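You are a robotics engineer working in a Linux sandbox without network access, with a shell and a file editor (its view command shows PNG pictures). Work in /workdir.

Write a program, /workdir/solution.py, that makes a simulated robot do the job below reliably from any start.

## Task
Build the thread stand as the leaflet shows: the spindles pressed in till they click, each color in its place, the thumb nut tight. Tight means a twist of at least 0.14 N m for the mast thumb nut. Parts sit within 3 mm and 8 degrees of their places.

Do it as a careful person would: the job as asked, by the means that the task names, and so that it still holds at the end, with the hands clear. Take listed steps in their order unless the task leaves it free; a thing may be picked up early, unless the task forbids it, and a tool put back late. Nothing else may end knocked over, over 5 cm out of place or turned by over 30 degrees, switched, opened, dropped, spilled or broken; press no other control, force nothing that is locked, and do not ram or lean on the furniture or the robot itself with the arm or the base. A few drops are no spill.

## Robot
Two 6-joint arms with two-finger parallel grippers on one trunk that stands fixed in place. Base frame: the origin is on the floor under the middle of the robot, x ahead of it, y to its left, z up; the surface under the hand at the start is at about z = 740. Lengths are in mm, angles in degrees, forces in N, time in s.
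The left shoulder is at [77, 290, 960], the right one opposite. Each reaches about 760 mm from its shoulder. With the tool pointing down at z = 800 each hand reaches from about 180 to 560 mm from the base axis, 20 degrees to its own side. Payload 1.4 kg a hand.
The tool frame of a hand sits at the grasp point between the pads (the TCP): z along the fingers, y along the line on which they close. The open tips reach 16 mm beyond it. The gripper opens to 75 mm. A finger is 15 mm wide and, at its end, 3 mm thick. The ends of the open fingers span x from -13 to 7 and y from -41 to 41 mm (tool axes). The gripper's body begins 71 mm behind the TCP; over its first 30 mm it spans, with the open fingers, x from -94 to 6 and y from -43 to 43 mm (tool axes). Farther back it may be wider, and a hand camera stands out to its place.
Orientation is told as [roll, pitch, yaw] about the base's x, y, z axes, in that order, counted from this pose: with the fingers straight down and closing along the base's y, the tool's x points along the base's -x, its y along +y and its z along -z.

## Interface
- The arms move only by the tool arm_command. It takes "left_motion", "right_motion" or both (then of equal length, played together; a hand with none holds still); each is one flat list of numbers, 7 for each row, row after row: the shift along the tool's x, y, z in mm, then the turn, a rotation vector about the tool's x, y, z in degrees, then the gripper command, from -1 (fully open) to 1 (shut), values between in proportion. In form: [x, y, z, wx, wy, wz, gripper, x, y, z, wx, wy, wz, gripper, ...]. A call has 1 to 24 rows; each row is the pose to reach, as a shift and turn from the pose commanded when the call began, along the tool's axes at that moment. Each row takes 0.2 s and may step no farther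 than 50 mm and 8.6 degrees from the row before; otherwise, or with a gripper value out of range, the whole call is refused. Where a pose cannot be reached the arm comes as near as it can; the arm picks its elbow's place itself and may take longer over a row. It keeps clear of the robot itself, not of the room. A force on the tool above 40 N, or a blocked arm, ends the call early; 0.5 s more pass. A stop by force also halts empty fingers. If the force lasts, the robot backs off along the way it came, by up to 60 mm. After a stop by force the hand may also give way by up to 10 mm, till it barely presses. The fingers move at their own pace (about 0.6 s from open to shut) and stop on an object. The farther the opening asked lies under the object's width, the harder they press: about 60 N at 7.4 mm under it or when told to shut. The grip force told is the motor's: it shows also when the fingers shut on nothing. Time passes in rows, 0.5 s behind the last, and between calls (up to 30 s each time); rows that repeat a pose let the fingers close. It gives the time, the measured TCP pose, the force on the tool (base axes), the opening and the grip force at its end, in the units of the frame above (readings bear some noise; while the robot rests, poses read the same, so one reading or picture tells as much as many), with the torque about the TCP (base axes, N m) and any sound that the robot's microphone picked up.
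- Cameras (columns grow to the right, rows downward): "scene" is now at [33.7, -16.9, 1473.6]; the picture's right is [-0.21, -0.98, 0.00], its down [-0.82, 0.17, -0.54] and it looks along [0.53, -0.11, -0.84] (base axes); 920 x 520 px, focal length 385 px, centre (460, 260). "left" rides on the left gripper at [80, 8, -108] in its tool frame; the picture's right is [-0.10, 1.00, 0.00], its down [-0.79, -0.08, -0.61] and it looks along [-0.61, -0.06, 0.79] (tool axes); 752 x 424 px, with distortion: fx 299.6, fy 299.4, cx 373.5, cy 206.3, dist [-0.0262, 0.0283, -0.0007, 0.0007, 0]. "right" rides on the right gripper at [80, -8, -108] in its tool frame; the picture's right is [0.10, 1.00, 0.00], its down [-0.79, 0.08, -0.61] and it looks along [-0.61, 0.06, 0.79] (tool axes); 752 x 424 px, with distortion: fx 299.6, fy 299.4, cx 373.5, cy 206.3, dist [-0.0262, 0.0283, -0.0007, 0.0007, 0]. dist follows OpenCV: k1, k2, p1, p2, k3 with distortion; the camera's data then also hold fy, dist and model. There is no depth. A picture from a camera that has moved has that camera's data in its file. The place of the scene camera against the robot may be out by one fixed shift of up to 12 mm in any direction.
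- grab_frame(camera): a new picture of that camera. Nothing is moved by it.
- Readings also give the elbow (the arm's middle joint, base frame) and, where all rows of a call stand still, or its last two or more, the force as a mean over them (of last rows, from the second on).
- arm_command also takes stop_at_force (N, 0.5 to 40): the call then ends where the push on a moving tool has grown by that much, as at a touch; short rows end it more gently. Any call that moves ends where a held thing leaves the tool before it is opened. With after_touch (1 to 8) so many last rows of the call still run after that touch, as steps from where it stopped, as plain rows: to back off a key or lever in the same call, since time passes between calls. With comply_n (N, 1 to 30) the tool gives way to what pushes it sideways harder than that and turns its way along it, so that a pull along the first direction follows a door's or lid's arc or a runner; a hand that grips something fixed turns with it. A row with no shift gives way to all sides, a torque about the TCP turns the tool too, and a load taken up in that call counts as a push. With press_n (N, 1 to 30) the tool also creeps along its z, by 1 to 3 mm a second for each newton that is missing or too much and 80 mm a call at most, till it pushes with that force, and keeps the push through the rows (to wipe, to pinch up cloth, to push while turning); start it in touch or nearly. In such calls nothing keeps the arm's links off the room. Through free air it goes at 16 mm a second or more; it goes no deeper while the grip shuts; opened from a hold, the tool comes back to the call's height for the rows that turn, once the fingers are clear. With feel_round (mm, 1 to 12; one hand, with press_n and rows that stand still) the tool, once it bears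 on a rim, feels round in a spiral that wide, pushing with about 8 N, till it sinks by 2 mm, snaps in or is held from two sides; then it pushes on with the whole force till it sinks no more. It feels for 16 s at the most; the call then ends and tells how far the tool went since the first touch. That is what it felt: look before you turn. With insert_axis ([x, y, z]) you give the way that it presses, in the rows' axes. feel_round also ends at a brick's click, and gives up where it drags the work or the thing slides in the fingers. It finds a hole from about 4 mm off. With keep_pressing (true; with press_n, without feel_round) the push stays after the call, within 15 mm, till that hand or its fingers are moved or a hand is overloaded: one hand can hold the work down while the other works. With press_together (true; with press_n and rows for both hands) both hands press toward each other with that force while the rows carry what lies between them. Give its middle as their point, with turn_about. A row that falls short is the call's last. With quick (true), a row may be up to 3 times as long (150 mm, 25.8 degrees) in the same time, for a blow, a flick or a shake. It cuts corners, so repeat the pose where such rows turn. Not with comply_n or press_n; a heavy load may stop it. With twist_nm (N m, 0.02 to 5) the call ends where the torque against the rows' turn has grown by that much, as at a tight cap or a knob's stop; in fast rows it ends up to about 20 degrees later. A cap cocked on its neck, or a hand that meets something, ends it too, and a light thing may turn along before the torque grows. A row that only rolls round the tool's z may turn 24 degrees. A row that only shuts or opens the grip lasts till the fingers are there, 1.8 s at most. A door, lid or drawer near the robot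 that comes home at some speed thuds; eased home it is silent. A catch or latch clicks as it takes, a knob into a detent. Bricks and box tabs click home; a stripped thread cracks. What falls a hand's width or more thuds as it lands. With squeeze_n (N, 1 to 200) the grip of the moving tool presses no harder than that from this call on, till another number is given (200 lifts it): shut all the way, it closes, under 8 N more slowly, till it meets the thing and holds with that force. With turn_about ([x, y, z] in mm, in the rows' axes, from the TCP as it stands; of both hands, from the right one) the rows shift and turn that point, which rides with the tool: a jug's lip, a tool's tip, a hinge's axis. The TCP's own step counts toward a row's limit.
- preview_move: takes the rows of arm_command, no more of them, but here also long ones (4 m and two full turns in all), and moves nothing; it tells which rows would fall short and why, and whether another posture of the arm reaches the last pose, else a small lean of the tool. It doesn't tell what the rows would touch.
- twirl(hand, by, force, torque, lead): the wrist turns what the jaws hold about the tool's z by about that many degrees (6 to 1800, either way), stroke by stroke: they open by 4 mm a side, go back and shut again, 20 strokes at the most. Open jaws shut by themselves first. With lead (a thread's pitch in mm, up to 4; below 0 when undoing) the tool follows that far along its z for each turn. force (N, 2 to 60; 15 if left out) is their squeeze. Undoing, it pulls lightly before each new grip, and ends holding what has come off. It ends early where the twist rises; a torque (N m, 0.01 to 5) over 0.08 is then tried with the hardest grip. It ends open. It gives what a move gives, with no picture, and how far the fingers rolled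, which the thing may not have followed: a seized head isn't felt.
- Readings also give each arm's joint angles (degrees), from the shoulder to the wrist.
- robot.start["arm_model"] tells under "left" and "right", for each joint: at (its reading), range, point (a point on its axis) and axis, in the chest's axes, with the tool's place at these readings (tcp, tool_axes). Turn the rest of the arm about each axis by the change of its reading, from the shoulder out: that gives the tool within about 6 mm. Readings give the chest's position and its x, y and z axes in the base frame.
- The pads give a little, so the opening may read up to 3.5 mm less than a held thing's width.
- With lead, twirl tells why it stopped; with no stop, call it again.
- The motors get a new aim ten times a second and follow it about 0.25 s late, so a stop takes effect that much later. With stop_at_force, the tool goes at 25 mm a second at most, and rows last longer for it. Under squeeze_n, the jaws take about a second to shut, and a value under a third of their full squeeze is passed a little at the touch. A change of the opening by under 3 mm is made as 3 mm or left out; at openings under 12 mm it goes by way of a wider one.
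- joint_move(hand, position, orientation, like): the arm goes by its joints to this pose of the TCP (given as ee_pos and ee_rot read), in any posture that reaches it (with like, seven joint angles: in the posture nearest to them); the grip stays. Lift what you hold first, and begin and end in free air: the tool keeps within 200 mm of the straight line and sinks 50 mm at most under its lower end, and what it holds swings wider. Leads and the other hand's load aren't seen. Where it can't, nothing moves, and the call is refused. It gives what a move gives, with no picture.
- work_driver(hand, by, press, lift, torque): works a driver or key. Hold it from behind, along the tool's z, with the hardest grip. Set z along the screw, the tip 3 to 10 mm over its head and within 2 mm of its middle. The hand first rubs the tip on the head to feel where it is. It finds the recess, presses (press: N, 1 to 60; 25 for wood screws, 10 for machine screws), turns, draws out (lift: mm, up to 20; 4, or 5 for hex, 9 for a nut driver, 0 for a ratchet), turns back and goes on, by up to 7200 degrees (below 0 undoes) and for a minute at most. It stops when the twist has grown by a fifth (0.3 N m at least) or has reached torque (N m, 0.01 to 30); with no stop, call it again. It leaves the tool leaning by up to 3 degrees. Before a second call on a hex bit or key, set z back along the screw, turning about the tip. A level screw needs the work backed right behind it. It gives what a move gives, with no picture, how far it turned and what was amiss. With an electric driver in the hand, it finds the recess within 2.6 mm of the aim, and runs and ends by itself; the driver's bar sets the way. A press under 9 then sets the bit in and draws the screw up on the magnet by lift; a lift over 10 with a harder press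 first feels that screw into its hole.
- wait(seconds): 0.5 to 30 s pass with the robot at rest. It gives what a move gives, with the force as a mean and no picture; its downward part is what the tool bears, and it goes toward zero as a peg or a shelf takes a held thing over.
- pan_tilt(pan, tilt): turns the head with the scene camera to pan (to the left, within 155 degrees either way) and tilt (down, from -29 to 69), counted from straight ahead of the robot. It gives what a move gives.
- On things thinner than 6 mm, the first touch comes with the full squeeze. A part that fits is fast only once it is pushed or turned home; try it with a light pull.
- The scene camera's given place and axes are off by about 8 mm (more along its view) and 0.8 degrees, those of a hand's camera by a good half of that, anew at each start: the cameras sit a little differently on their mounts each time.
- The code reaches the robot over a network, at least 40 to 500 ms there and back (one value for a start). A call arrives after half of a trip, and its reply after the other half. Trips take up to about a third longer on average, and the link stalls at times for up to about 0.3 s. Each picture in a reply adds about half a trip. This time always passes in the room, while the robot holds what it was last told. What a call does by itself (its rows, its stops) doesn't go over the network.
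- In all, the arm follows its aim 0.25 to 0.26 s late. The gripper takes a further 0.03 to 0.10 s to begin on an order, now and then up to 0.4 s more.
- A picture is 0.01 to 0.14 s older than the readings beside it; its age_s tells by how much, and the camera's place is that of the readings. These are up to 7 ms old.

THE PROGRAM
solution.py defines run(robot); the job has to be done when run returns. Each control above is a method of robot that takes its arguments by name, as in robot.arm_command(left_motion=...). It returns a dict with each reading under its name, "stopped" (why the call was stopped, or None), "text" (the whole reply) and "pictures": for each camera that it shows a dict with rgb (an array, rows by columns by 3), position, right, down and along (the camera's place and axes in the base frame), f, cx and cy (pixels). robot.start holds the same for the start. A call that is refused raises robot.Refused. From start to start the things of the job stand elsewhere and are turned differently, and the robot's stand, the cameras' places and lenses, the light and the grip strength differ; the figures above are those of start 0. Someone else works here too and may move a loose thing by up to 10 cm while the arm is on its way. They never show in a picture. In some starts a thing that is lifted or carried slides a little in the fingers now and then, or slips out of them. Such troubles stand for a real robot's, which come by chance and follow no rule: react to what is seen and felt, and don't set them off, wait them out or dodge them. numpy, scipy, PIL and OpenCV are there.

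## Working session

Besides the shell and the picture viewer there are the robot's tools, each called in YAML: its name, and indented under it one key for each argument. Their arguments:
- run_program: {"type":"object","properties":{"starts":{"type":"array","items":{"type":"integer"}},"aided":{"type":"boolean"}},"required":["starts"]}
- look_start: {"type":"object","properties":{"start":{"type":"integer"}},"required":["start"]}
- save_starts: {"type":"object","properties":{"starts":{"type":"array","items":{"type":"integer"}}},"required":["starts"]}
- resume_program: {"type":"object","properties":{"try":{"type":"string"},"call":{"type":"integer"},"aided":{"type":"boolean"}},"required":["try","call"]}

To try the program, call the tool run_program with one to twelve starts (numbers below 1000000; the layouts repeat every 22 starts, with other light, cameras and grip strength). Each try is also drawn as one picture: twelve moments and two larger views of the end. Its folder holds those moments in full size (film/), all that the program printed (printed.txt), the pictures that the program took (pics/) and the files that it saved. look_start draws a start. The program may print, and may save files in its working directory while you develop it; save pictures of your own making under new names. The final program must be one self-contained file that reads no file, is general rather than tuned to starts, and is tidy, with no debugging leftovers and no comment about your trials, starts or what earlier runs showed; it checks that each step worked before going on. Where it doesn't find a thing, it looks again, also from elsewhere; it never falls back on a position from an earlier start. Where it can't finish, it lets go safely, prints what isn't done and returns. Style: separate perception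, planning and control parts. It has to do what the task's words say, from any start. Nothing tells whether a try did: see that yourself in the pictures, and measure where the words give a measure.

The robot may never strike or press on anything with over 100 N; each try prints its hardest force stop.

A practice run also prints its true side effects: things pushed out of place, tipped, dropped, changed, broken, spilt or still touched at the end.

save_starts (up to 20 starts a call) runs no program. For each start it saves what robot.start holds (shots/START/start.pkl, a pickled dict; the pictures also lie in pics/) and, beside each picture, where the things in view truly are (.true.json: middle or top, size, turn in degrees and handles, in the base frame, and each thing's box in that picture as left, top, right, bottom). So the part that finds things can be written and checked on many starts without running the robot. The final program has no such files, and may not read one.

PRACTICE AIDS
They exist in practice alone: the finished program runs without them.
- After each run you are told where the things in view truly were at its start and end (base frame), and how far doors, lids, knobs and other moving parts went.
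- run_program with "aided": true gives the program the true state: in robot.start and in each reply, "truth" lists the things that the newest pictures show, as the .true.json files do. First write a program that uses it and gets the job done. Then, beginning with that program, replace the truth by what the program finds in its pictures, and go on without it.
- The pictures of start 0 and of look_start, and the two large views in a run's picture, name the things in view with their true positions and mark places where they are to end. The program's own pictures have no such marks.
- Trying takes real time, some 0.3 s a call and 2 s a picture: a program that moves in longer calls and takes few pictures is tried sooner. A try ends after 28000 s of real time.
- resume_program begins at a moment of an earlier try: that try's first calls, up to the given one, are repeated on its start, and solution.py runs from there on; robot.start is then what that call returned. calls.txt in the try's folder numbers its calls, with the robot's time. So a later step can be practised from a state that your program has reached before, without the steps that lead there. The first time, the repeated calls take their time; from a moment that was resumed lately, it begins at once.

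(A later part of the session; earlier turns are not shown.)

View /workdir/v/m.png

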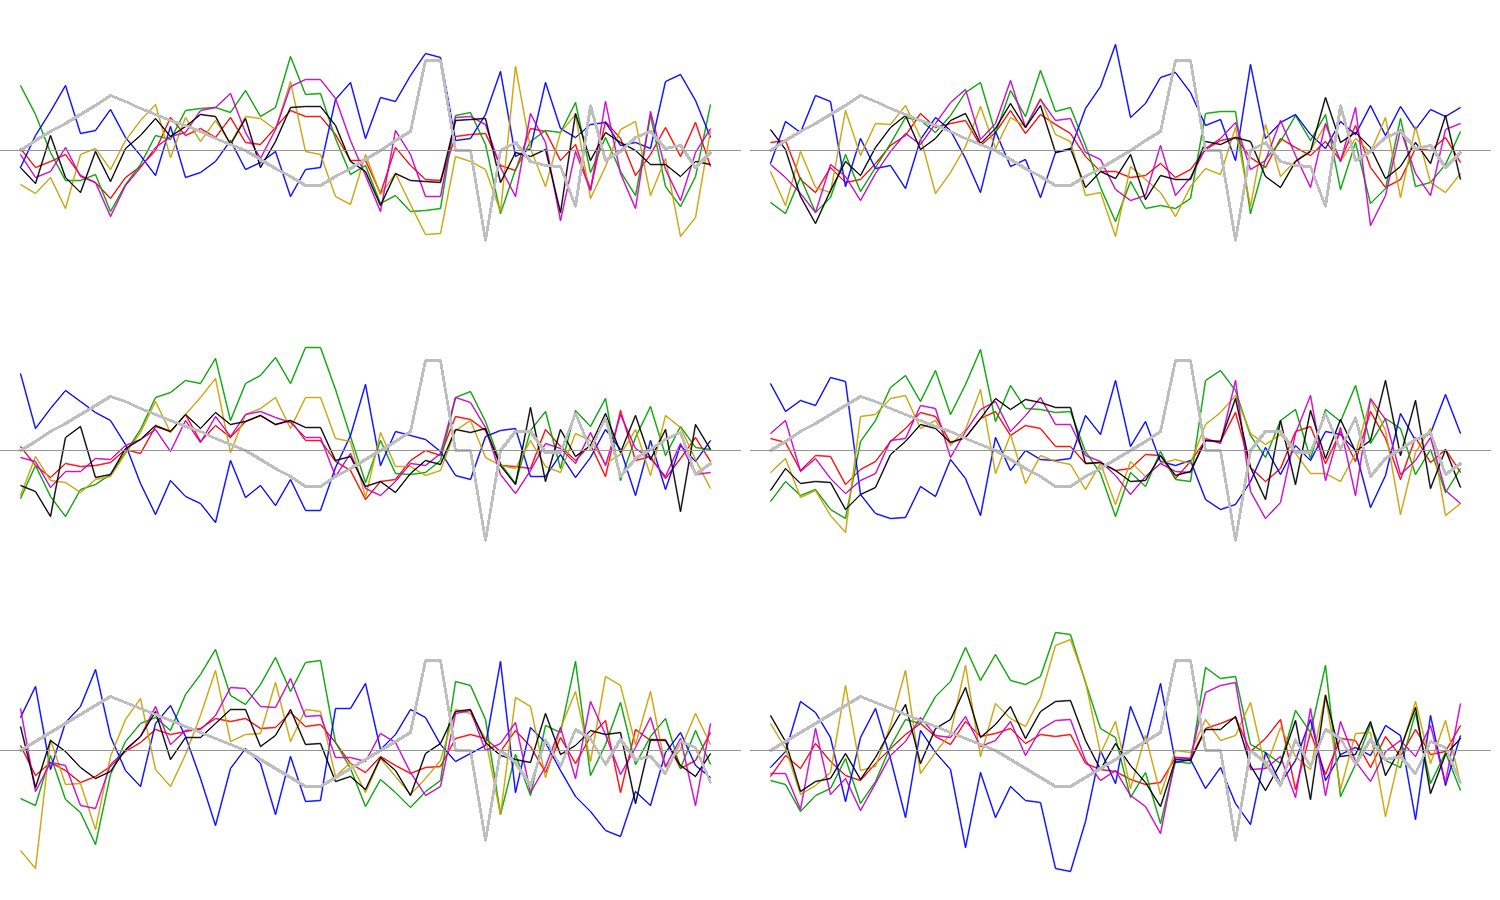

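```bash
cd /workdir; ls; ls dev src runs; wc -l dev/*.py src/*.py; cat dev/kin.py dev/ctl.py
```

```text
dev
pics
runs
shots
solution.py
src
start0
tab.py
v
dev:
__pycache__
ba0.py
cal.py
cal0.pkl
cal1.pkl
cal2.py
cal3.py
cal4.py
cal5.py
cal6.py
ctl.py
dbg.py
fingers.py
kin.py
mont.py
t.py
vis.py

runs:
003_start0
004_start20
005_start20
006_start11
006_start20
006_start7
007_start3

src:
a_geometry.py
c_shapes.py
d_fitting.py
   24 dev/ba0.py
   51 dev/cal.py
   30 dev/cal2.py
   22 dev/cal3.py
   28 dev/cal4.py
   35 dev/cal5.py
   39 dev/cal6.py
   44 dev/ctl.py
   51 dev/dbg.py
   31 dev/fingers.py
   65 dev/kin.py
   18 dev/mont.py
   16 dev/t.py
   16 dev/vis.py
   83 src/a_geometry.py
   83 src/c_shapes.py
  184 src/d_fitting.py
  820 total
import numpy as np
from scipy.spatial.transform import Rotation as Rot
np.set_printoptions(precision=2,suppress=True,linewidth=160)
R_DOWN=np.diag([-1.,1,-1])
SIDE={'left':1,'right':-1}
LIM=np.array([[-148,173],[-88,118],[2,175],[-88,88],[2,178],[-118,118]],float)
def rv(v): return Rot.from_rotvec(np.radians(v)).as_matrix()
def rx(a): return rv([a,0,0])
def ry(a): return rv([0,a,0])
def rz(a): return rv([0,0,a])
def tovec(R): return np.degrees(Rot.from_matrix(R).as_rotvec())
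def pose(R=None,p=(0,0,0)):
    T=np.eye(4)
    if R is not None: T[:3,:3]=R
    T[:3,3]=p; return T
def inv(T): return pose(T[:3,:3].T,-T[:3,:3].T@T[:3,3])
def app(T,p): return np.asarray(p,float)@T[:3,:3].T+T[:3,3]
def from_rpy(r): return Rot.from_euler('xyz',r,degrees=True).as_matrix()@R_DOWN
def to_rpy(R): return Rot.from_matrix(R@R_DOWN).as_euler('xyz',degrees=True)
def unit(v): v=np.asarray(v,float); return v/np.linalg.norm(v)
Q0=np.array([0,0,90,90,90,0.])
def chain(h):
    s=SIDE[h]
    P=np.array([[60,300*s,920],[80,300*s,960],[80,300*s,1224],[325,300*s,1284],[325,300*s,1210],[325,300*s,1210]],float)
    A=np.array([[0,0,-s],[0,1,0],[0,1,0],[0,1,0],[s,0,0],[0,0,s]],float)
    return P,A,pose(R_DOWN,[281,300*s,1043.7])
def fk(h,q,full=False):
    P,A,T0=chain(h);T=np.eye(4);ps=[];ax=[];Ts=[]
    for j in range(6):
        ps.append(app(T,P[j]));ax.append(T[:3,:3]@A[j])
        R=rv(A[j]*(q[j]-Q0[j]));T=T@pose(R,P[j]-R@P[j]);Ts.append(T)
    return (T@T0,np.array(ps),np.array(ax),Ts) if full else T@T0
L1,L2=264.,np.hypot(245,60);A2=np.degrees(np.arctan2(60,245))
def ik(h,T):
    s=SIDE[h];R=T[:3,:3]
    W=T[:3,3]-44*R[:,0]-166.3*R[:,2]
    d=W[:2]-[60,300*s];az=np.degrees(np.arctan2(d[1],d[0]));r=np.hypot(*d)-20
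    M=rz(-az)@R@R_DOWN
    b=np.degrees(np.arcsin(np.clip(-M[1,2],-1,1)));p=np.degrees(np.arctan2(M[0,2],M[2,2]));c=np.degrees(np.arctan2(M[1,0],M[1,1]))
    r4=r+74*np.sin(np.radians(p));z4=W[2]-960+74*np.cos(np.radians(p))
    D=np.hypot(r4,z4)
    if D>L1+L2: return None
    bend=np.degrees(np.arccos(np.clip((D*D-L1*L1-L2*L2)/(2*L1*L2),-1,1)))
    el=np.degrees(np.arctan2(z4,r4)+np.arctan2(L2*np.sin(np.radians(bend)),L1+L2*np.cos(np.radians(bend))))
    q2=90-el;q3=bend+A2
    return np.array([-s*az,q2,q3,p+180-q2-q3,90+s*b,s*c])
def ok(q,m=0): return q is not None and np.all(q>=LIM[:,0]+m) and np.all(q<=LIM[:,1]-m)
def q_of(r,h): a=r[h+'_joint angles']; return np.array(a[:2]+a[3:],float)
def T_of(r,h): return pose(from_rpy(r[h+'_ee_rot']),r[h+'_ee_pos'])
def cam_T(p): return pose(Rot.from_matrix(np.c_[p['right'],p['down'],p['along']]).as_matrix(),p['position'])
def tool(p,az=0,tilt=0,roll=0):
    return pose(rz(az)@ry(-tilt)@R_DOWN@rz(roll),p)
def azim(h,p): return np.degrees(np.arctan2(p[1]-300*SIDE[h],p[0]-60))
if __name__=='__main__':
    import pickle
    for i in (0,1,2,3):
        d=pickle.load(open(f'../shots/{i}/start.pkl','rb'))
        for h in SIDE:
            T=T_of(d,h);q=q_of(d,h);E=inv(T)@fk(h,q)
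            print(h,E[:3,3],tovec(E[:3,:3]),ik(h,T)-q)
            C=inv(T)@cam_T(d['pictures'][h]);print('   cam',C[:3,3],C[:3,:3].T.round(4).tolist(),[d['pictures'][h][k] for k in('f','fy','cx','cy','dist')])
        print({k:v for k,v in d['pictures']['scene'].items() if k!='rgb'})
    for k in range(200):
        q=np.random.uniform([-60,-20,20,-80,10,-110],[60,100,150,80,170,110]);q2=ik('left',fk('left',q))
        if q2 is None or abs(q2-q).max()>1e-3: print(q,q2)
import pickle,numpy as np
from kin import *
class Bot:
    def __init__(s,robot):
        s.r=robot;s.last=robot.start;s.grip={'left':-1,'right':-1};s.shots=[];s.truth=robot.start.get('truth')
    def upd(s,r):
        if 'left_ee_pos' in r: s.last=r
        if r.get('stopped'): print('STOPPED',r['stopped'])
        return r
    def T(s,h): return T_of(s.last,h)
    def q(s,h): return q_of(s.last,h)
    def jm(s,h,T):
        q=ik(h,T);assert ok(q),(h,q,T)
        return s.upd(s.r.joint_move(hand=h,position=T[:3,3].tolist(),orientation=to_rpy(T[:3,:3]).tolist(),like=[q[0],q[1],0,*q[2:]]))
    def rel(s,h,D,step=30,rstep=7,hold=0,**k):
        v=tovec(D[:3,:3]);n=int(max(1,np.ceil(np.linalg.norm(D[:3,3])/step),np.ceil(np.linalg.norm(v)/rstep)))
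        rows=[[*(D[:3,3]*i/n),*(v*i/n),s.grip[h]] for i in range(1,n+1)];rows+=[rows[-1]]*hold
        return s.upd(s.r.arm_command(**{h+'_motion':[float(x) for x in np.ravel(rows)]},**k))
    def lin(s,h,T,**k): return s.rel(h,inv(s.T(h))@T,**k)
    def shift(s,h,d,**k): return s.rel(h,pose(None,s.T(h)[:3,:3].T@np.array(d,float)),**k)
    def jaw(s,h,w,**k):
        s.grip[h]=1-2*w/75
        return s.rel(h,np.eye(4),**k)
    def pic(s,c,tag=''):
        r=s.r.grab_frame(camera=c);p=r['pictures'][c];p=dict(p);p['tag']=tag;p['cam']=c;p['read']={k:v for k,v in s.last.items() if k not in('pictures','text','truth','arm_model')};p['truth']=r.get('truth')
        s.shots.append(p);s.truth=r.get('truth');return p
    def save(s): pickle.dump(s.shots,open('shots.pkl','wb'))
    def show(s,h,tag=''):
        r=s.last;print(tag,h,'t',r['clock'],r[h+'_ee_pos'],r[h+'_ee_rot'],'F',r[h+'_ft_force'],r[h+'_ft_torque'],'w',r[h+'_grip_width'],r[h+'_grip_force'],{k:v for k,v in r.items() if not k.startswith(('left','right','chest','head','clock','text','truth','pictures','arm_model')) and v})
def view(h,target,height,tilt=0,ang=20,daz=0):
    "tool pose whose camera is height over target, seeing it ang deg above the picture centre's ray"
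    target=np.array(target,float);az=azim(h,target)+daz
    a=np.radians(37.6+tilt-ang);back=height*np.tan(a)
    c=target+[-back*np.cos(np.radians(az)),-back*np.sin(np.radians(az)),height]
    T=tool([0,0,0],az,tilt);T[:3,3]=c-T[:3,:3]@[81,7*SIDE[h],-108];return T
def raised(h,T,z):
    U=T.copy();U[2,3]=max(z,T[2,3]);az=azim(h,T[:3,3]);d=np.array([np.cos(np.radians(az)),np.sin(np.radians(az)),0])
    while not ok(ik(h,U),1):
        U[:3,3]-=5*d
        assert U[0,3]>100
    return U
def goto(b,h,T,z=900):
    if b.T(h)[2,3]<z-10: b.lin(h,raised(h,b.T(h),z))
    b.jm(h,raised(h,T,z));b.lin(h,T)
```

```bash
cd /workdir; cat src/a_geometry.py src/c_shapes.py src/d_fitting.py
```

```text
import numpy as np
from scipy.spatial.transform import Rotation

# ---------------------------------------------------------------- geometry
# Poses are 4x4 matrices. Lengths are in mm, angles in degrees.

X, Y, Z = np.eye(3)


def turn(vector):
    return Rotation.from_rotvec(np.radians(vector)).as_matrix()


def turn_of(R):
    return np.degrees(Rotation.from_matrix(R).as_rotvec())


def pose(R=None, p=(0, 0, 0)):
    T = np.eye(4)
    if R is not None:
        T[:3, :3] = R
    T[:3, 3] = p
    return T


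def inverse(T):
    return pose(T[:3, :3].T, -T[:3, :3].T @ T[:3, 3])


def apply(T, points):
    return np.asarray(points, float) @ T[:3, :3].T + T[:3, 3]


def shifted(T, by):
    return pose(T[:3, :3], T[:3, 3] + by)


def nudged(T, twist):
    """T shifted by twist[:3] and turned about its own origin by twist[3:], in the outer axes."""
    return pose(turn(twist[3:]) @ T[:3, :3], T[:3, 3] + twist[:3])


def difference(T, start):
    """The twist that nudges start into T."""
    return np.r_[T[:3, 3] - start[:3, 3], turn_of(T[:3, :3] @ start[:3, :3].T)]


def norm(v):
    return float(np.linalg.norm(v))


def unit(v):
    v = np.asarray(v, float)
    return v / np.maximum(np.linalg.norm(v, axis=-1, keepdims=True), 1e-9)


def heading(angle):
    return np.array([np.cos(np.radians(angle)), np.sin(np.radians(angle)), 0.0])


def bearing(v):
    return float(np.degrees(np.arctan2(v[1], v[0])))


def wrapped(angle):
    return (angle + 180) % 360 - 180


def angle_between(a, b):
    return float(np.degrees(np.arccos(np.clip(unit(a) @ unit(b), -1, 1))))


def swing(a, b):
    """The shortest rotation that takes direction a to direction b."""
    axis = np.cross(a, b)
    if norm(axis) < 1e-9:
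        axis = np.cross(a, X if abs(unit(a)[0]) < 0.9 else Y)
    return turn(unit(axis) * angle_between(a, b))


def skew(v):
    """Cross product matrices of an array of vectors."""
    return np.cross(np.eye(3), np.asarray(v)[..., None, :])
import numpy as np
from scipy.spatial import ConvexHull
from a_geometry import *

# ---------------------------------------------------------------- shapes

SKIN = 0.5


class Shape:
    """A rigid thing: the edges that show in pictures and the convex solids that fill it."""

    def __init__(self):
        self.lines, self.rims, self.flanks, self.solids, self.corners = [], [], [], [], []

    def hull(self, points):
        points = np.asarray(points, float)
        planes = ConvexHull(points).equations
        self.solids.append(planes[np.unique(planes.round(3), axis=0, return_index=True)[1]])
        self.corners.append(points)
        return self

    def outline(self, points, closed=True):
        points = np.asarray(points, float)
        self.lines += list(zip(points, np.roll(points, -1, 0)))[:None if closed else -1]
        return self

    def rectangle(self, xs, ys, z):
        return self.outline([(xs[i], ys[j], z) for i, j in ((0, 0), (0, 1), (1, 1), (1, 0))])

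    def box(self, xs, ys, zs, foot=True):
        for z in zs[0 if foot else 1:]:
            self.rectangle(xs, ys, z)
        for x in xs:
            for y in ys:
                self.outline([(x, y, z) for z in zs], closed=False)
        return self.hull([(x, y, z) for x in xs for y in ys for z in zs])

    def rim(self, radius, z, at=(0, 0)):
        self.rims.append((np.array([*at, z], float), radius))
        return self

    def frustum(self, low, high, at=(0, 0), rims=(True, True)):
        """A round solid about z between two (radius, z) sections."""
        for section, shows in zip((low, high), rims):
            if shows:
                self.rim(*section, at)
        self.flanks.append((np.array([*at, 0.0]), low, high))
        return self.hull([r * heading(a) + (*at, z) for r, z in (low, high) for a in range(0, 360, 30)])

    def edges(self, eye, spacing):
        """Points on the edges and on the outline as seen from eye, and their directions."""
        lines = list(self.lines)
        for centre, (r0, z0), (r1, z1) in self.flanks:
            sight = eye - centre
            reach = (r0 + (r1 - r0) * (sight[2] - z0) / (z1 - z0)) / max(norm(sight[:2]), 1e-6)
            if abs(reach) < 1:
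                for side in (-1, 1):
                    out = heading(bearing(sight) + side * np.degrees(np.arccos(reach)))
                    lines.append((centre + r0 * out + z0 * Z, centre + r1 * out + z1 * Z))
        points, directions = [], []
        for a, b in lines:
            length = norm(b - a)
            count = int(np.clip(length / spacing, 1, 24 + length / 8))
            points.append(a + np.outer((np.arange(count) + 1) / (count + 1), b - a))
            directions.append(np.tile((b - a) / length, (count, 1)))
        for centre, radius in self.rims:
            angles = np.linspace(0, 2 * np.pi, int(np.clip(6.3 * radius / spacing, 10, 60)), endpoint=False)
            out = np.c_[np.cos(angles), np.sin(angles), 0 * angles]
            points.append(centre + radius * out)
            directions.append(np.cross(Z, out))
        return np.concatenate(points), np.concatenate(directions)

    def hides(self, eye, points, margin=-SKIN):
        """Which of the points lie behind a solid, grown by margin, as seen from eye."""
        hidden = np.zeros(len(points), bool)
        for planes in self.solids:
            outside = planes[:, :3] @ eye + planes[:, 3] - margin
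            rate = (points - eye) @ planes[:, :3].T
            reach = -outside / np.where(np.abs(rate) < 1e-9, 1e-9, rate)
            enter = np.where(rate < 0, reach, 0).max(1)
            hidden |= enter < np.where(rate >= 0, reach, 1).min(1).clip(max=1)
        return hidden
import cv2
import numpy as np
from a_geometry import *

# ---------------------------------------------------------------- perception: pictures and shape fitting


class View:
    """A picture, the pose of its camera, and what is known to stand in front of the things."""

    def __init__(self, picture):
        self.rgb = picture["rgb"].astype(np.float32)
        self.light = cv2.GaussianBlur(self.rgb ** 2 / 160, (0, 0), 0.7)
        self.focal = np.array([picture["f"], picture.get("fy", picture["f"])])
        self.centre = np.array([picture["cx"], picture["cy"]]) - 0.5
        self.distortion = picture.get("dist", np.zeros(5))
        axes = np.c_[picture["right"], picture["down"], picture["along"]]
        self.camera = pose(turn(turn_of(axes)), picture["position"])
        self.blocked = np.zeros(self.rgb.shape[:2], np.uint8)
        self._edge_maps = None

    @property
    def eye(self):
        return self.camera[:3, 3]

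    def _distorted(self, xy):
        k1, k2, p1, p2, k3 = self.distortion
        x, y = xy[..., 0], xy[..., 1]
        r2 = np.minimum(x * x + y * y, 4)
        gain = 1 + r2 * (k1 + r2 * (k2 + r2 * k3))
        return np.stack([x * gain + 2 * p1 * x * y + p2 * (r2 + 2 * x * x),
                         y * gain + 2 * p2 * x * y + p1 * (r2 + 2 * y * y)], -1)

    def local(self, points):
        return (np.asarray(points, float) - self.eye) @ self.camera[:3, :3]

    def project(self, points):
        p = self.local(points)
        return self.centre + self.focal * self._distorted((p[..., :2] / np.maximum(p[..., 2:], 1)).clip(-20, 20))

    def ray(self, pixels):
        seen = (np.asarray(pixels, float) - self.centre) / self.focal
        xy = seen
        for _ in range(6):
            xy = xy + seen - self._distorted(xy)
        return unit(np.concatenate([xy, np.ones_like(xy[..., :1])], -1)) @ self.camera[:3, :3].T

    def on_level(self, pixels, z):
        ray = self.ray(pixels)
        return self.eye + ray * ((z - self.eye[2]) / np.minimum(ray[..., 2:], -1e-3))

    def scale(self, point):
        """Pixels per mm at this point."""
        return self.focal[0] / max(self.local(point)[2], 20)

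    def is_free(self, pixels):
        height, width = self.blocked.shape
        u, v = np.rint(pixels).astype(int).T
        inside = (u > 2) & (v > 2) & (u < width - 3) & (v < height - 3)
        return inside & (self.blocked[v.clip(0, height - 1), u.clip(0, width - 1)] == 0)

    def colours(self, pixels):
        pixels = np.asarray(pixels, np.float32)
        grid = pixels.reshape(len(pixels), -1, 2)
        values = cv2.remap(self.light, grid, None, cv2.INTER_LINEAR, borderMode=cv2.BORDER_REPLICATE)
        return values.reshape(*pixels.shape[:-1], 3)

    def edge_maps(self):
        """For eight directions, how clear an edge runs across that direction near each pixel (0 to 1)."""
        if self._edge_maps is None:
            image = np.log(cv2.GaussianBlur(self.rgb, (0, 0), 1.0) + 40)
            du, dv = (cv2.Sobel(image, cv2.CV_32F, i, 1 - i, scale=1 / 8) for i in (1, 0))
            uu, uv, vv = (du * du).sum(2), (du * dv).sum(2), (dv * dv).sum(2)
            maps = []
            for angle in np.arange(8) * np.pi / 8:
                c, s = np.float32(np.cos(angle)), np.float32(np.sin(angle))
                across = c * c * uu + 2 * c * s * uv + s * s * vv
                clear = np.maximum(4 * across - 3 * (uu + vv), 0) / (uu + vv + 0.05 ** 2)
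                maps.append(cv2.GaussianBlur(clear, (0, 0), 1.0))
            self._edge_maps = np.array(maps)
        return self._edge_maps


def visible_edges(view, shape, T, others=(), gap=3.0):
    """Edge points of the shape at T that show in the view: own coordinates, pixels, pixel normals."""
    eye = apply(inverse(T), view.eye)
    points, directions = shape.edges(eye, gap / view.scale(T[:3, 3]))
    world = apply(T, points)
    pixels = view.project(world)
    keep = view.is_free(pixels) & (view.local(world)[:, 2] > 20)
    keep[keep] = ~shape.hides(eye, points[keep])
    for other, at in others:
        to_other = inverse(at)
        keep[keep] = ~other.hides(apply(to_other, view.eye), apply(to_other, world[keep]), margin=0.3)
    along = unit(view.project(world[keep] + 0.1 * directions[keep] @ T[:3, :3].T) - pixels[keep])
    return points[keep], pixels[keep], along[:, ::-1] * (-1, 1)


def edge_candidates(view, pixels, normals, reach, count=4):
    """The clearest edges along each normal: their offsets in pixels and their clearness (0 to 1)."""
    offsets = np.arange(-reach - 1, reach + 1.1, 0.5)
    line = pixels[:, None] + offsets[None, :, None] * normals[:, None]
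    aside = normals[:, None, ::-1] * (-1.2, 1.2)
    left, middle, right = (view.colours(line + k * aside) for k in (-1, 0, 1))
    profile = (left + middle + right) / 3
    slope = np.linalg.norm(profile[:, 2:] - profile[:, :-2], axis=2)
    sideways = np.linalg.norm(right - left, axis=2)[:, 1:-1] / 2.4
    contrast = np.maximum(slope - sideways, 0) / (profile[:, 1:-1].mean(2) + 15)
    before, here, after = slope[:, :-2], slope[:, 1:-1], slope[:, 2:]
    clear = (contrast ** 2 / (contrast ** 2 + 0.09 ** 2))[:, 1:-1] * ((here > before) & (here >= after))
    exact = offsets[2:-2] + 0.25 * ((after - before) / np.maximum(2 * here - before - after, 1e-6)).clip(-1, 1)
    best = np.argsort(-clear, axis=1)[:, :count]
    return np.take_along_axis(exact, best, 1), np.take_along_axis(clear, best, 1)


def pixel_rates(view, T, points, normals):
    """How far the points move along their normals, in pixels, for each part of a twist of T."""
    arms = points @ T[:3, :3].T
    p = view.local(arms + T[:3, 3])
    n = normals * view.focal / p[:, 2:]
    rate = np.c_[n, -(n * p[:, :2]).sum(1) / p[:, 2]] @ view.camera[:3, :3].T
    return np.c_[rate, np.radians(np.cross(arms, rate))]


def best_shift(view, pixels, normals, reach, stride=1):
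    """The shift of the picture points that lays them best on edges, and the mean clearness there."""
    maps = view.edge_maps()
    steps = np.arange(-reach, reach + 1, stride)
    bins = np.rint(np.arctan2(normals[:, 1], normals[:, 0]) * 8 / np.pi).astype(int) % 8
    u, v = np.rint(pixels).astype(int).T
    u = (u[:, None, None] + steps[None, None]).clip(0, maps.shape[2] - 1)
    v = (v[:, None, None] + steps[None, :, None]).clip(0, maps.shape[1] - 1)
    score = (maps[bins[:, None, None], v, u] * (view.blocked[v, u] == 0)).mean(0)
    row, column = np.unravel_index(score.argmax(), score.shape)
    return np.array([steps[column], steps[row]], float), float(score.max())


def slid(view, T, shift, about=None):
    """T moved across the line of sight, so that its picture moves by shift."""
    point = T[:3, 3] if about is None else about
    return shifted(T, view.camera[:3, :2] @ (shift / view.scale(point)))


def certainty(shift, angle):
    """The information matrix of a pose known within these spreads (numbers or triples)."""
    return np.diag(np.r_[np.ones(3) / shift, np.ones(3) / angle] ** 2)


class Fit:
    """A fitted pose. evidence is the information from the pictures; support the share of edges found."""

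    def __init__(self, T, evidence, support, count):
        self.T, self.evidence, self.support, self.count = T, evidence, support, count


def fit_shape(views, shape, start, prior, others=(), expected=None, blurs=(4, 2, 1, 0.6), gap=3.0):
    """Moves the shape from start till its edges lie on those in the views; prior holds it near expected."""
    T = start
    expected = start if expected is None else expected
    evidence, support, count = np.zeros((6, 6)), 0.0, 0
    for blur in blurs:
        rates, offsets, clear = [], [], []
        for view in views:
            points, pixels, normals = visible_edges(view, shape, T, others, gap)
            if len(points):
                found = edge_candidates(view, pixels, normals, int(2.5 * blur + 1.5))
                rates.append(pixel_rates(view, T, points, normals))
                offsets.append(found[0])
                clear.append(found[1])
        if not rates:
            return Fit(T, np.zeros((6, 6)), 0.0, 0)
        rates, offsets, clear = map(np.concatenate, (rates, offsets, clear))
        count, away, twist = len(rates), difference(T, expected), np.zeros(6)
        for _ in range(5):
            miss = offsets - (rates @ twist)[:, None]
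            likely = clear * np.exp(-0.5 * (miss / blur) ** 2)
            share = likely / (likely.sum(1, keepdims=True) + 0.15)
            weighted = rates.T * share.sum(1) / (blur ** 2 * (1 + count / 150))
            evidence = weighted @ rates
            wanted = (share * offsets).sum(1) / (share.sum(1) + 1e-9)
            twist = np.linalg.solve(evidence + prior, weighted @ wanted - prior @ away)
        T = nudged(T, twist)
        support = float((clear * np.exp(-0.5 * (miss / 0.8) ** 2)).max(1).mean())
    return Fit(T, evidence, support, count)
```

```bash
cd /workdir; cat dev/dbg.py dev/cal.py dev/cal6.py dev/mont.py tab.py; cat dev/cal2.py
```

```text
import sys,pickle,cv2,numpy as np
sys.path[:0]=['/workdir/src','/workdir/dev']
from a_geometry import *
from c_shapes import *
from d_fitting import *
from mont import mont,lab
np.set_printoptions(precision=2,suppress=True,linewidth=170)
def draw(view,items,scale=1.,box=None,flip=True,text='',others=()):
    im=view.rgb.clip(0,255).astype(np.uint8)
    if box is None: box=(0,0,im.shape[1],im.shape[0])
    x0,y0,x1,y1=[int(v) for v in box]
    im=cv2.copyMakeBorder(im,400,400,400,400,cv2.BORDER_CONSTANT)[y0+400:y1+400,x0+400:x1+400]
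    im=cv2.resize(im,None,fx=scale,fy=scale,interpolation=cv2.INTER_CUBIC)
    cols=[(255,0,0),(0,255,255),(255,0,255),(0,255,0),(255,255,0)]
    for k,(shape,T) in enumerate(items):
        p,px,n=visible_edges(view,shape,T,others)
        for u,v in (px-(x0,y0)+.5)*scale-.5: cv2.circle(im,(int(round(u*4)),int(round(v*4))),3,cols[k%5],-1,cv2.LINE_AA,2)
    if flip: im=im[::-1,::-1]
    return lab(im,text)
def around(view,p,r):
    u,v=view.project(np.array(p,float));return (int(u-r),int(v-r),int(u-r)+2*r,int(v-r)+2*r)
def refine(make,g,groups,prior,gsig=3.,blurs=(2,1,.7,.6,.6),others=lambda T:(),gap=3.):
    """make(g,view)->Shape; groups: list of [views,T,expected]; joint fit of the shape numbers g (dict) and the poses"""
    names=list(g);g0=np.array([g[n] for n in names],float);x=g0.copy();K=len(x)
    for blur in blurs:
        H=np.eye(K)/gsig**2;b=-(x-g0)/gsig**2;back=[];rs=[]
        for grp in groups:
            views,T,exp=grp[:3];Js=[];Os=[];Cs=[]
            for v in views:
                sh=make(dict(zip(names,x)),v);eye=apply(inverse(T),v.eye);sp=gap/v.scale(T[:3,3])
                P0,_=sh.edges(eye,sp);p,px,n=visible_edges(v,sh,T,others(T),gap)
                if len(p)<3: continue
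                idx=np.array([np.argmin(((P0-q)**2).sum(1)) for q in p]);J=np.zeros((len(p),K))
                for k in range(K):
                    y=x.copy();y[k]+=1e-4;P1,_=make(dict(zip(names,y)),v).edges(eye,sp)
                    if len(P1)==len(P0): J[:,k]=((v.project(apply(T,P1[idx]))-px)*n).sum(1)/1e-4
                o,c=edge_candidates(v,px,n,int(2.5*blur+1.5));Js.append(np.c_[J,pixel_rates(v,T,p,n)]);Os.append(o);Cs.append(c)
            if not Js: back.append(None);continue
            J,o,c=map(np.concatenate,(Js,Os,Cs));l=c*np.exp(-.5*(o/blur)**2);sh_=l/(l.sum(1,keepdims=True)+.15);w=sh_.sum(1)/blur**2;m=(sh_*o).sum(1)/(sh_.sum(1)+1e-9)
            rs.append((np.sum(w*m*m)/w.sum())**.5)
            A=(J.T*w)@J;r=(J.T*w)@m;A[K:,K:]+=prior;r[K:]-=prior@difference(T,exp);Ai=np.linalg.inv(A[K:,K:])
            H+=A[:K,:K]-A[:K,K:]@Ai@A[K:,:K];b+=r[:K]-A[:K,K:]@Ai@r[K:];back.append((Ai,A[K:,:K],r[K:]))
        dx=np.linalg.solve(H,b);x+=dx
        for grp,bk in zip(groups,back):
            if bk: grp[1]=nudged(grp[1],bk[0]@(bk[2]-bk[1]@dx))
    sd=np.sqrt(np.diag(np.linalg.inv(H)))
    print('rms',np.round(np.mean(rs),2),' '.join(f'{n}={a:.2f}({s:.2f})' for n,a,s in zip(names,x,sd)))
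    return dict(zip(names,x))
def mount(s):
    a=unit([-.6093,-.0600*s,.7906]);r=unit([-.0977*s,.9952,0]);d=unit(np.cross(a,r));r=np.cross(d,a)
    return pose(np.c_[r,d,a],[81.2,7.3*s,-107.9])
from dbg import *
import kin
def fingers(w):
    s=Shape()
    for k in(-1,1):
        P=lambda x,y,z:(x,k*(y+w/2),z)
        s.hull([P(7.5,0,16),P(7.5,2.9,16),P(-6,0,15),P(-6,2.9,15),P(7.5,8,-10.5),P(7.5,0,-10.5),P(-27.5,0,-10.5),P(-27.5,8,-10.5)])
        s.hull([P(7.5,8,-10.5),P(7.5,0,-10.5),P(-27.5,0,-10.5),P(-27.5,8,-10.5),P(8.5,25,-54),P(8.5,1,-54),P(-64,2,-54),P(-64,25,-54),P(8.5,25,-75),P(8.5,1,-75)])
    s.hull([(x,y,z) for x in(-94,9) for y in(-w/2-26,w/2+26) for z in(-56,-75)])
    s.hull([(x,y,z) for x in(-94,9) for y in(-46,46) for z in(-66,-110)])
    return s
def mask(v,sh,T):
    for c in sh.corners: cv2.fillConvexPoly(v.blocked,cv2.convexHull(np.rint(v.project(apply(T,c))).astype(np.int32)),1)
    v.blocked=cv2.dilate(v.blocked,np.ones((7,7),np.uint8))
def handcal(p,h):
    v=View(p);v.camera=mount(kin.SIDE[h]);w=p['read'][h+'_grip_width'];sh=Shape();c=[]
    for k in(-1,1): sh.outline([(x,k*(y+w/2),z) for x,y,z in[(8.4,22.3,-48),(7.3,7.8,-10.7),(7.6,2.85,15.8),(7.6,0,15.8),(-6,0,14.8),(-43.6,1.8,-30)]],closed=False)
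    for dz in np.arange(-15,16,3):
        T=pose(None,v.camera[:3,2]*dz);_,px,n=visible_edges(v,sh,T);d,sc=best_shift(v,px,n,30,2);c.append((sc,slid(v,T,d)))
    T=max(c,key=lambda x:x[0])[1];f=fit_shape([v],sh,T,certainty(5,.4),expected=np.eye(4),blurs=(4,2,1,.6))
    return inverse(f.T)@v.camera
g=dict(xn=-56.5,xs=18.5,xr=56.5,zf=16,zr=8,hx=-26.5,hy=75,hr=4.3,sx=38.5,sw=13,sz=40,si=6.4,px=38.5,py=-80,br=8,bz=20,pr=2.8,pz=40,bn=-76.5,bf=183.5,rx=-31.5,ry=210,rl=58,rw=13,rz=16)
def stand(g,v=None):
    G=type('G',(),g);s=Shape()
    s.box((G.xn,G.xs),(-110,110),(0,G.zf)).box((G.xs,G.xr),(-110,110),(0,G.zr))
    for y in(-G.hy,0,G.hy): s.rim(G.hr,G.zf,(G.hx,y))
    s.box((G.sx-G.sw,G.sx+G.sw),(-G.sw,G.sw),(G.zr,G.sz)).rectangle((G.sx-G.si,G.sx+G.si),(-G.si,G.si),G.sz)
    s.frustum((G.br,G.zr),(G.br,G.bz),(G.px,G.py)).frustum((G.pr,G.bz),(G.pr,G.pz),(G.px,G.py))
    s.box((G.bn,G.bf),(-360,360),(-11,0),foot=False)
    s.box((G.rx-G.rw,G.rx+G.rw),(G.ry-G.rl,G.ry+G.rl),(0,G.rz))
    return s
if __name__=='__main__':
    groups=[];sh=stand(g)
    for r,b in((20,(454.5,-70,751)),(11,(504.5,30,751))):
        S=pickle.load(open(f'../runs/006_start{r}/shots.pkl','rb'));B=pose(None,b)
        for h,i in(('right',1),('left',39)):
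            M=handcal(S[i],h);print(r,h,difference(M,mount(kin.SIDE[h])))
            for p in S:
                if p['cam']!=h or p['tag']!='cal': continue
                v=View(p);F=kin.T_of(p['read'],h);v.camera=F@M;mask(v,fingers(75),F);c=[]
                for a in(-6,-3,0,3,6):
                  for dz in(-16,-8,0,8,16):
                    T=nudged(B,np.r_[v.camera[:3,2]*dz,v.camera[:3,2]*a]);_,px,n=visible_edges(v,sh,T,gap=7);d,sc=best_shift(v,px,n,45,3);c.append((sc,slid(v,T,d)))
                c.sort(key=lambda x:-x[0])
                f=max((fit_shape([v],sh,T,certainty(15,4),expected=B,blurs=(6,4,3,2,1,.6)) for _,T in c[:3]),key=lambda f:f.support)
                v._edge_maps=None
                groups.append([[v],f.T,B,r,h,p['read'],M,f.support])
            print(np.array([x[7] for x in groups[-34:]]))
    pickle.dump([[None]+x[1:] for x in groups],open('cal0.pkl','wb'))
    g=refine(stand,g,[x for x in groups[::2] if x[7]>.25],certainty(15,4),blurs=(3,2,1,.7,.6))
    mont([draw(x[0][0],[(stand(g),x[1])],1.25) for x in groups[0:128:32]],2,'../v/m.png')
from cal3 import *
def feats(h,q,qp):
    T,ps,ax,_=kin.fk(h,q,True);p=T[:3,3];J=np.r_[np.radians(np.cross(ax,p-ps)).T,ax.T];tau=torques(h,q);F={}
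    Z3=np.zeros((3,3));I=np.eye(3);R=T[:3,:3]
    F['off']=J*2.5
    F['offrot']=np.r_[J[:3]*0,J[3:]]*2.5
    F['flex']=J[:,1:5]*tau[1:5]/[10,5,.7,.7]*1
    F['base']=np.r_[I,Z3]*10
    F['tilt']=np.r_[np.radians(np.cross(I,p-ps[0])).T,I][:,:2]*1
    F['mpos']=np.r_[R,Z3]*2
    F['mrot']=np.r_[Z3,R]*.3
    F['lash']=J*np.sign(q-qp)*.1
    F['len']=np.r_[np.c_[unit(ps[2]-ps[1]),unit(ps[3]-ps[2]),unit(ps[4]-ps[3])],Z3]*5
    F['aff']=np.r_[np.kron(I,(p-[450,0,880])/100),np.zeros((3,9))]*3
    for k in(1,2,3,4): F[f'h{k}']=np.c_[J*np.sin(np.radians(k*q)),J*np.cos(np.radians(k*q))]*.5
    F['h1b']=F['h1']*4
    return F
sd=np.array([.3,.3,.3,.07,.08,.07])
G={}
for run in(20,11):
  for h in('right','left'):
    E=[d for d in D if d['run']==run and d['h']==h];y=[];Fs=[]
    for k,d in enumerate(E):
        F=kin.T_of(d['read'],h);y.append(difference(d['B']@inverse(d['T'])@F,F));Fs.append(feats(h,kin.ik(h,F),kin.ik(h,kin.T_of(E[k-1]['read'],h))))
    G[run,h]=(np.array(y),Fs)
def ev(use,show=False):
    tot=0;out=''
    for key,(y,Fs) in G.items():
        A=np.concatenate([np.concatenate([F[k] for k in use],1)/sd[:,None] for F in Fs]);b=(y/sd).ravel()
        H=A.T@A+np.eye(A.shape[1]);x=np.linalg.solve(H,A.T@b);r=b-A@x;nll=(r@r+x@x+np.linalg.slogdet(H)[1])/2;tot+=nll;out+=f' {nll:.0f}'
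        if show:
            print(key,(r.reshape(-1,6)*sd).std(0));i=0
            for k in use: n=Fs[0][k].shape[1];print('     ',k,x[i:i+n]);i+=n
    return tot,out
if __name__=='__main__':
  use=['off']
  for it in range(9):
    c=sorted((ev(use+[k]),k) for k in Fs[0] if k not in use);print([(k,round(e[0])) for e,k in c[:5]],c[0][0][1]);use.append(c[0][1])
  ev(use[:6],True)
import pickle,sys,cv2,numpy as np
def mont(ims,cols,path):
    h=max(i.shape[0] for i in ims);w=max(i.shape[1] for i in ims);rows=(len(ims)+cols-1)//cols
    W=np.zeros((rows*h,cols*w,3),np.uint8)
    for k,i in enumerate(ims): W[(k//cols)*h:(k//cols)*h+i.shape[0],(k%cols)*w:(k%cols)*w+i.shape[1]]=i
    cv2.imwrite(path,W[...,::-1])
def lab(im,t):
    im=np.ascontiguousarray(im);cv2.putText(im,str(t),(4,16),0,.55,(0,0,0),3);cv2.putText(im,str(t),(4,16),0,.55,(255,255,0),1);return im
if __name__=='__main__':
    S=pickle.load(open(sys.argv[1]+'/shots.pkl','rb'));idx=eval(sys.argv[2]);cols=int(sys.argv[3]);sc=float(sys.argv[4]) if len(sys.argv)>4 else 1
    box=eval(sys.argv[5]) if len(sys.argv)>5 else None
    ims=[]
    for i in idx:
        im=S[i]['rgb']
        if box: im=im[box[1]:box[3],box[0]:box[2]]
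        if S[i]['cam']!='scene': im=im[::-1,::-1]
        ims.append(lab(cv2.resize(im,None,fx=sc,fy=sc,interpolation=cv2.INTER_CUBIC),f"{i} {S[i]['tag']}"))
    mont(ims,cols,'/workdir/v/m.png')
import json,sys,glob,pickle
for i in map(int,sys.argv[1:]):
    T={}
    for c in ('scene','left','right'):
        for t in json.load(open(f'shots/{i}/pics/000_{c}.true.json'))['things']:
            T[(t['name'],tuple(t.get('centre',t.get('top',[0]))))]=t
    d=pickle.load(open(f'shots/{i}/start.pkl','rb'))
    print('--',i,[int(x) for x in d['left_ee_pos']],[int(x) for x in d['right_ee_pos']],d['head pan, tilt'])
    s=''
    for k in sorted(T):
        t=T[k]
        if 'yaw' not in t: s+=str({a:b for a,b in t.items() if a!='box'}) if i==1 else t['name']+str([int(x) for x in k[1]])+'; '; continue
        if t['name'] in('spindle',) : continue
        s+=f"{t['name'].replace('thread ','').replace('stand ','').replace('cone holder','H').replace(' cone','').replace('mast thumb ','').replace('square ','').replace('wound ','').replace('guide ','').replace('parts ','')}{','.join(str(int(x)) for x in t['centre'])}"+(f"y{int(t['yaw'])}" if 'b' in t['name'][-5:] or t['tilt'] else '')+(f"T{t['tilt']}" if t['tilt'] else '')+'; '
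    print(s)
from cal import *
import d_fitting,dbg
G0=pickle.load(open('cal0.pkl','rb'))
pics=[]
for r in(20,11):
    S=pickle.load(open(f'../runs/006_start{r}/shots.pkl','rb'))
    for h in('right','left'): pics+=[p for p in S if p['cam']==h and p['tag']=='cal']
g=dict(xs=18.6,zf=18,zr=10,hx=-25.5,W=109.7,xn=-56.2,hr=4.1,sw=13,si=6.3,px=38.8,py=-80,br=8,bz=22,pr=2.7,pz=40,bn=-76.5,bf=183,bl=360,zb=0.5,z0=2,rx=-31.5,ry=210,rl=60,rw=12,rz=16,xr=56.5)
def stand(g,v=None):
    G=type('G',(),g);s=Shape()
    s.box((G.xn,G.xs),(-G.W,G.W),(G.z0,G.zf)).box((G.xs,G.xr),(-G.W,G.W),(G.z0,G.zr))
    for y in(-75,0,75): s.rim(G.hr,G.zf,(G.hx,y))
    s.box((38.5-G.sw,38.5+G.sw),(-G.sw,G.sw),(G.zr,40)).rectangle((38.5-G.si,38.5+G.si),(-G.si,G.si),40)
    s.frustum((G.br,G.zr),(G.br,G.bz),(G.px,G.py)).frustum((G.pr,G.bz),(G.pr,G.pz),(G.px,G.py))
    s.box((G.bn,G.bf),(-G.bl,G.bl),(-11,G.zb),foot=False)
    s.box((G.rx-G.rw,G.rx+G.rw),(G.ry-G.rl,G.ry+G.rl),(G.zb,G.rz))
    return s
def load(gam,sel):
    gs=[]
    for x,p in list(zip(G0,pics))[sel]:
        v=View(p);F=kin.T_of(p['read'],x[4]);v.camera=F@x[6];mask(v,fingers(75),F)
        v.rgb=None;gs.append([[v]]+x[1:])
    return gs

if __name__=='__main__':
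    gs=load(2,slice(None));g=refine(stand,g,gs[::2],certainty(15,4),blurs=(2,1,1,.7,.6,.6));out=[]
    sh=stand(g)
    for x in gs:
        f=fit_shape(x[0],sh,x[1],certainty(15,4),expected=x[2],blurs=(3,2,1,.6,.6));out.append(dict(run=x[3],h=x[4],read=x[5],M=x[6],B=x[2],T=f.T,info=f.evidence,sup=f.support,cam=x[0][0].camera))
    pickle.dump(out,open('cal1.pkl','wb'))
```

View /workdir/start0/pics/000_scene.png

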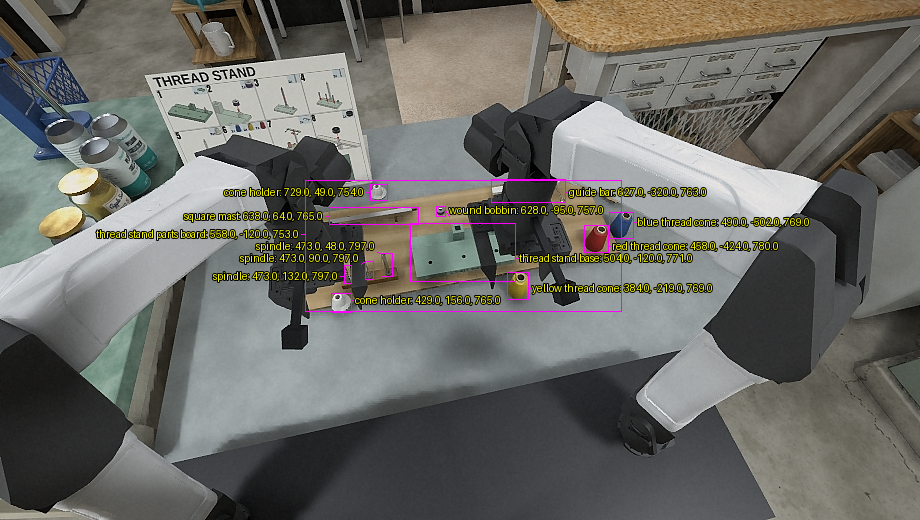

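```bash
cd /workdir; python3 dev/mont.py runs/005_start20 "[19]" 1 2; cp v/m.png v/a.png; python3 dev/mont.py runs/005_start20 "[1,3,4,6,8,9,11,12,14,16,17,18]" 3 0.85; python3 tab.py 20
```

```text
-- 20 [295, 155, 1006] [296, -155, 971] [-0.3, 53.0]
blue402,-287,780; H420,267,765; H586,283,765; H683,125,754; bar577,-270,763y-90; nut578,-115,758y-90; red382,-398,780; mast588,115,765y43T90; base454,-70,771y-90; board508,-70,753y-90; bobbin369,-57,751y-161T44; yellow349,-203,769; 
```

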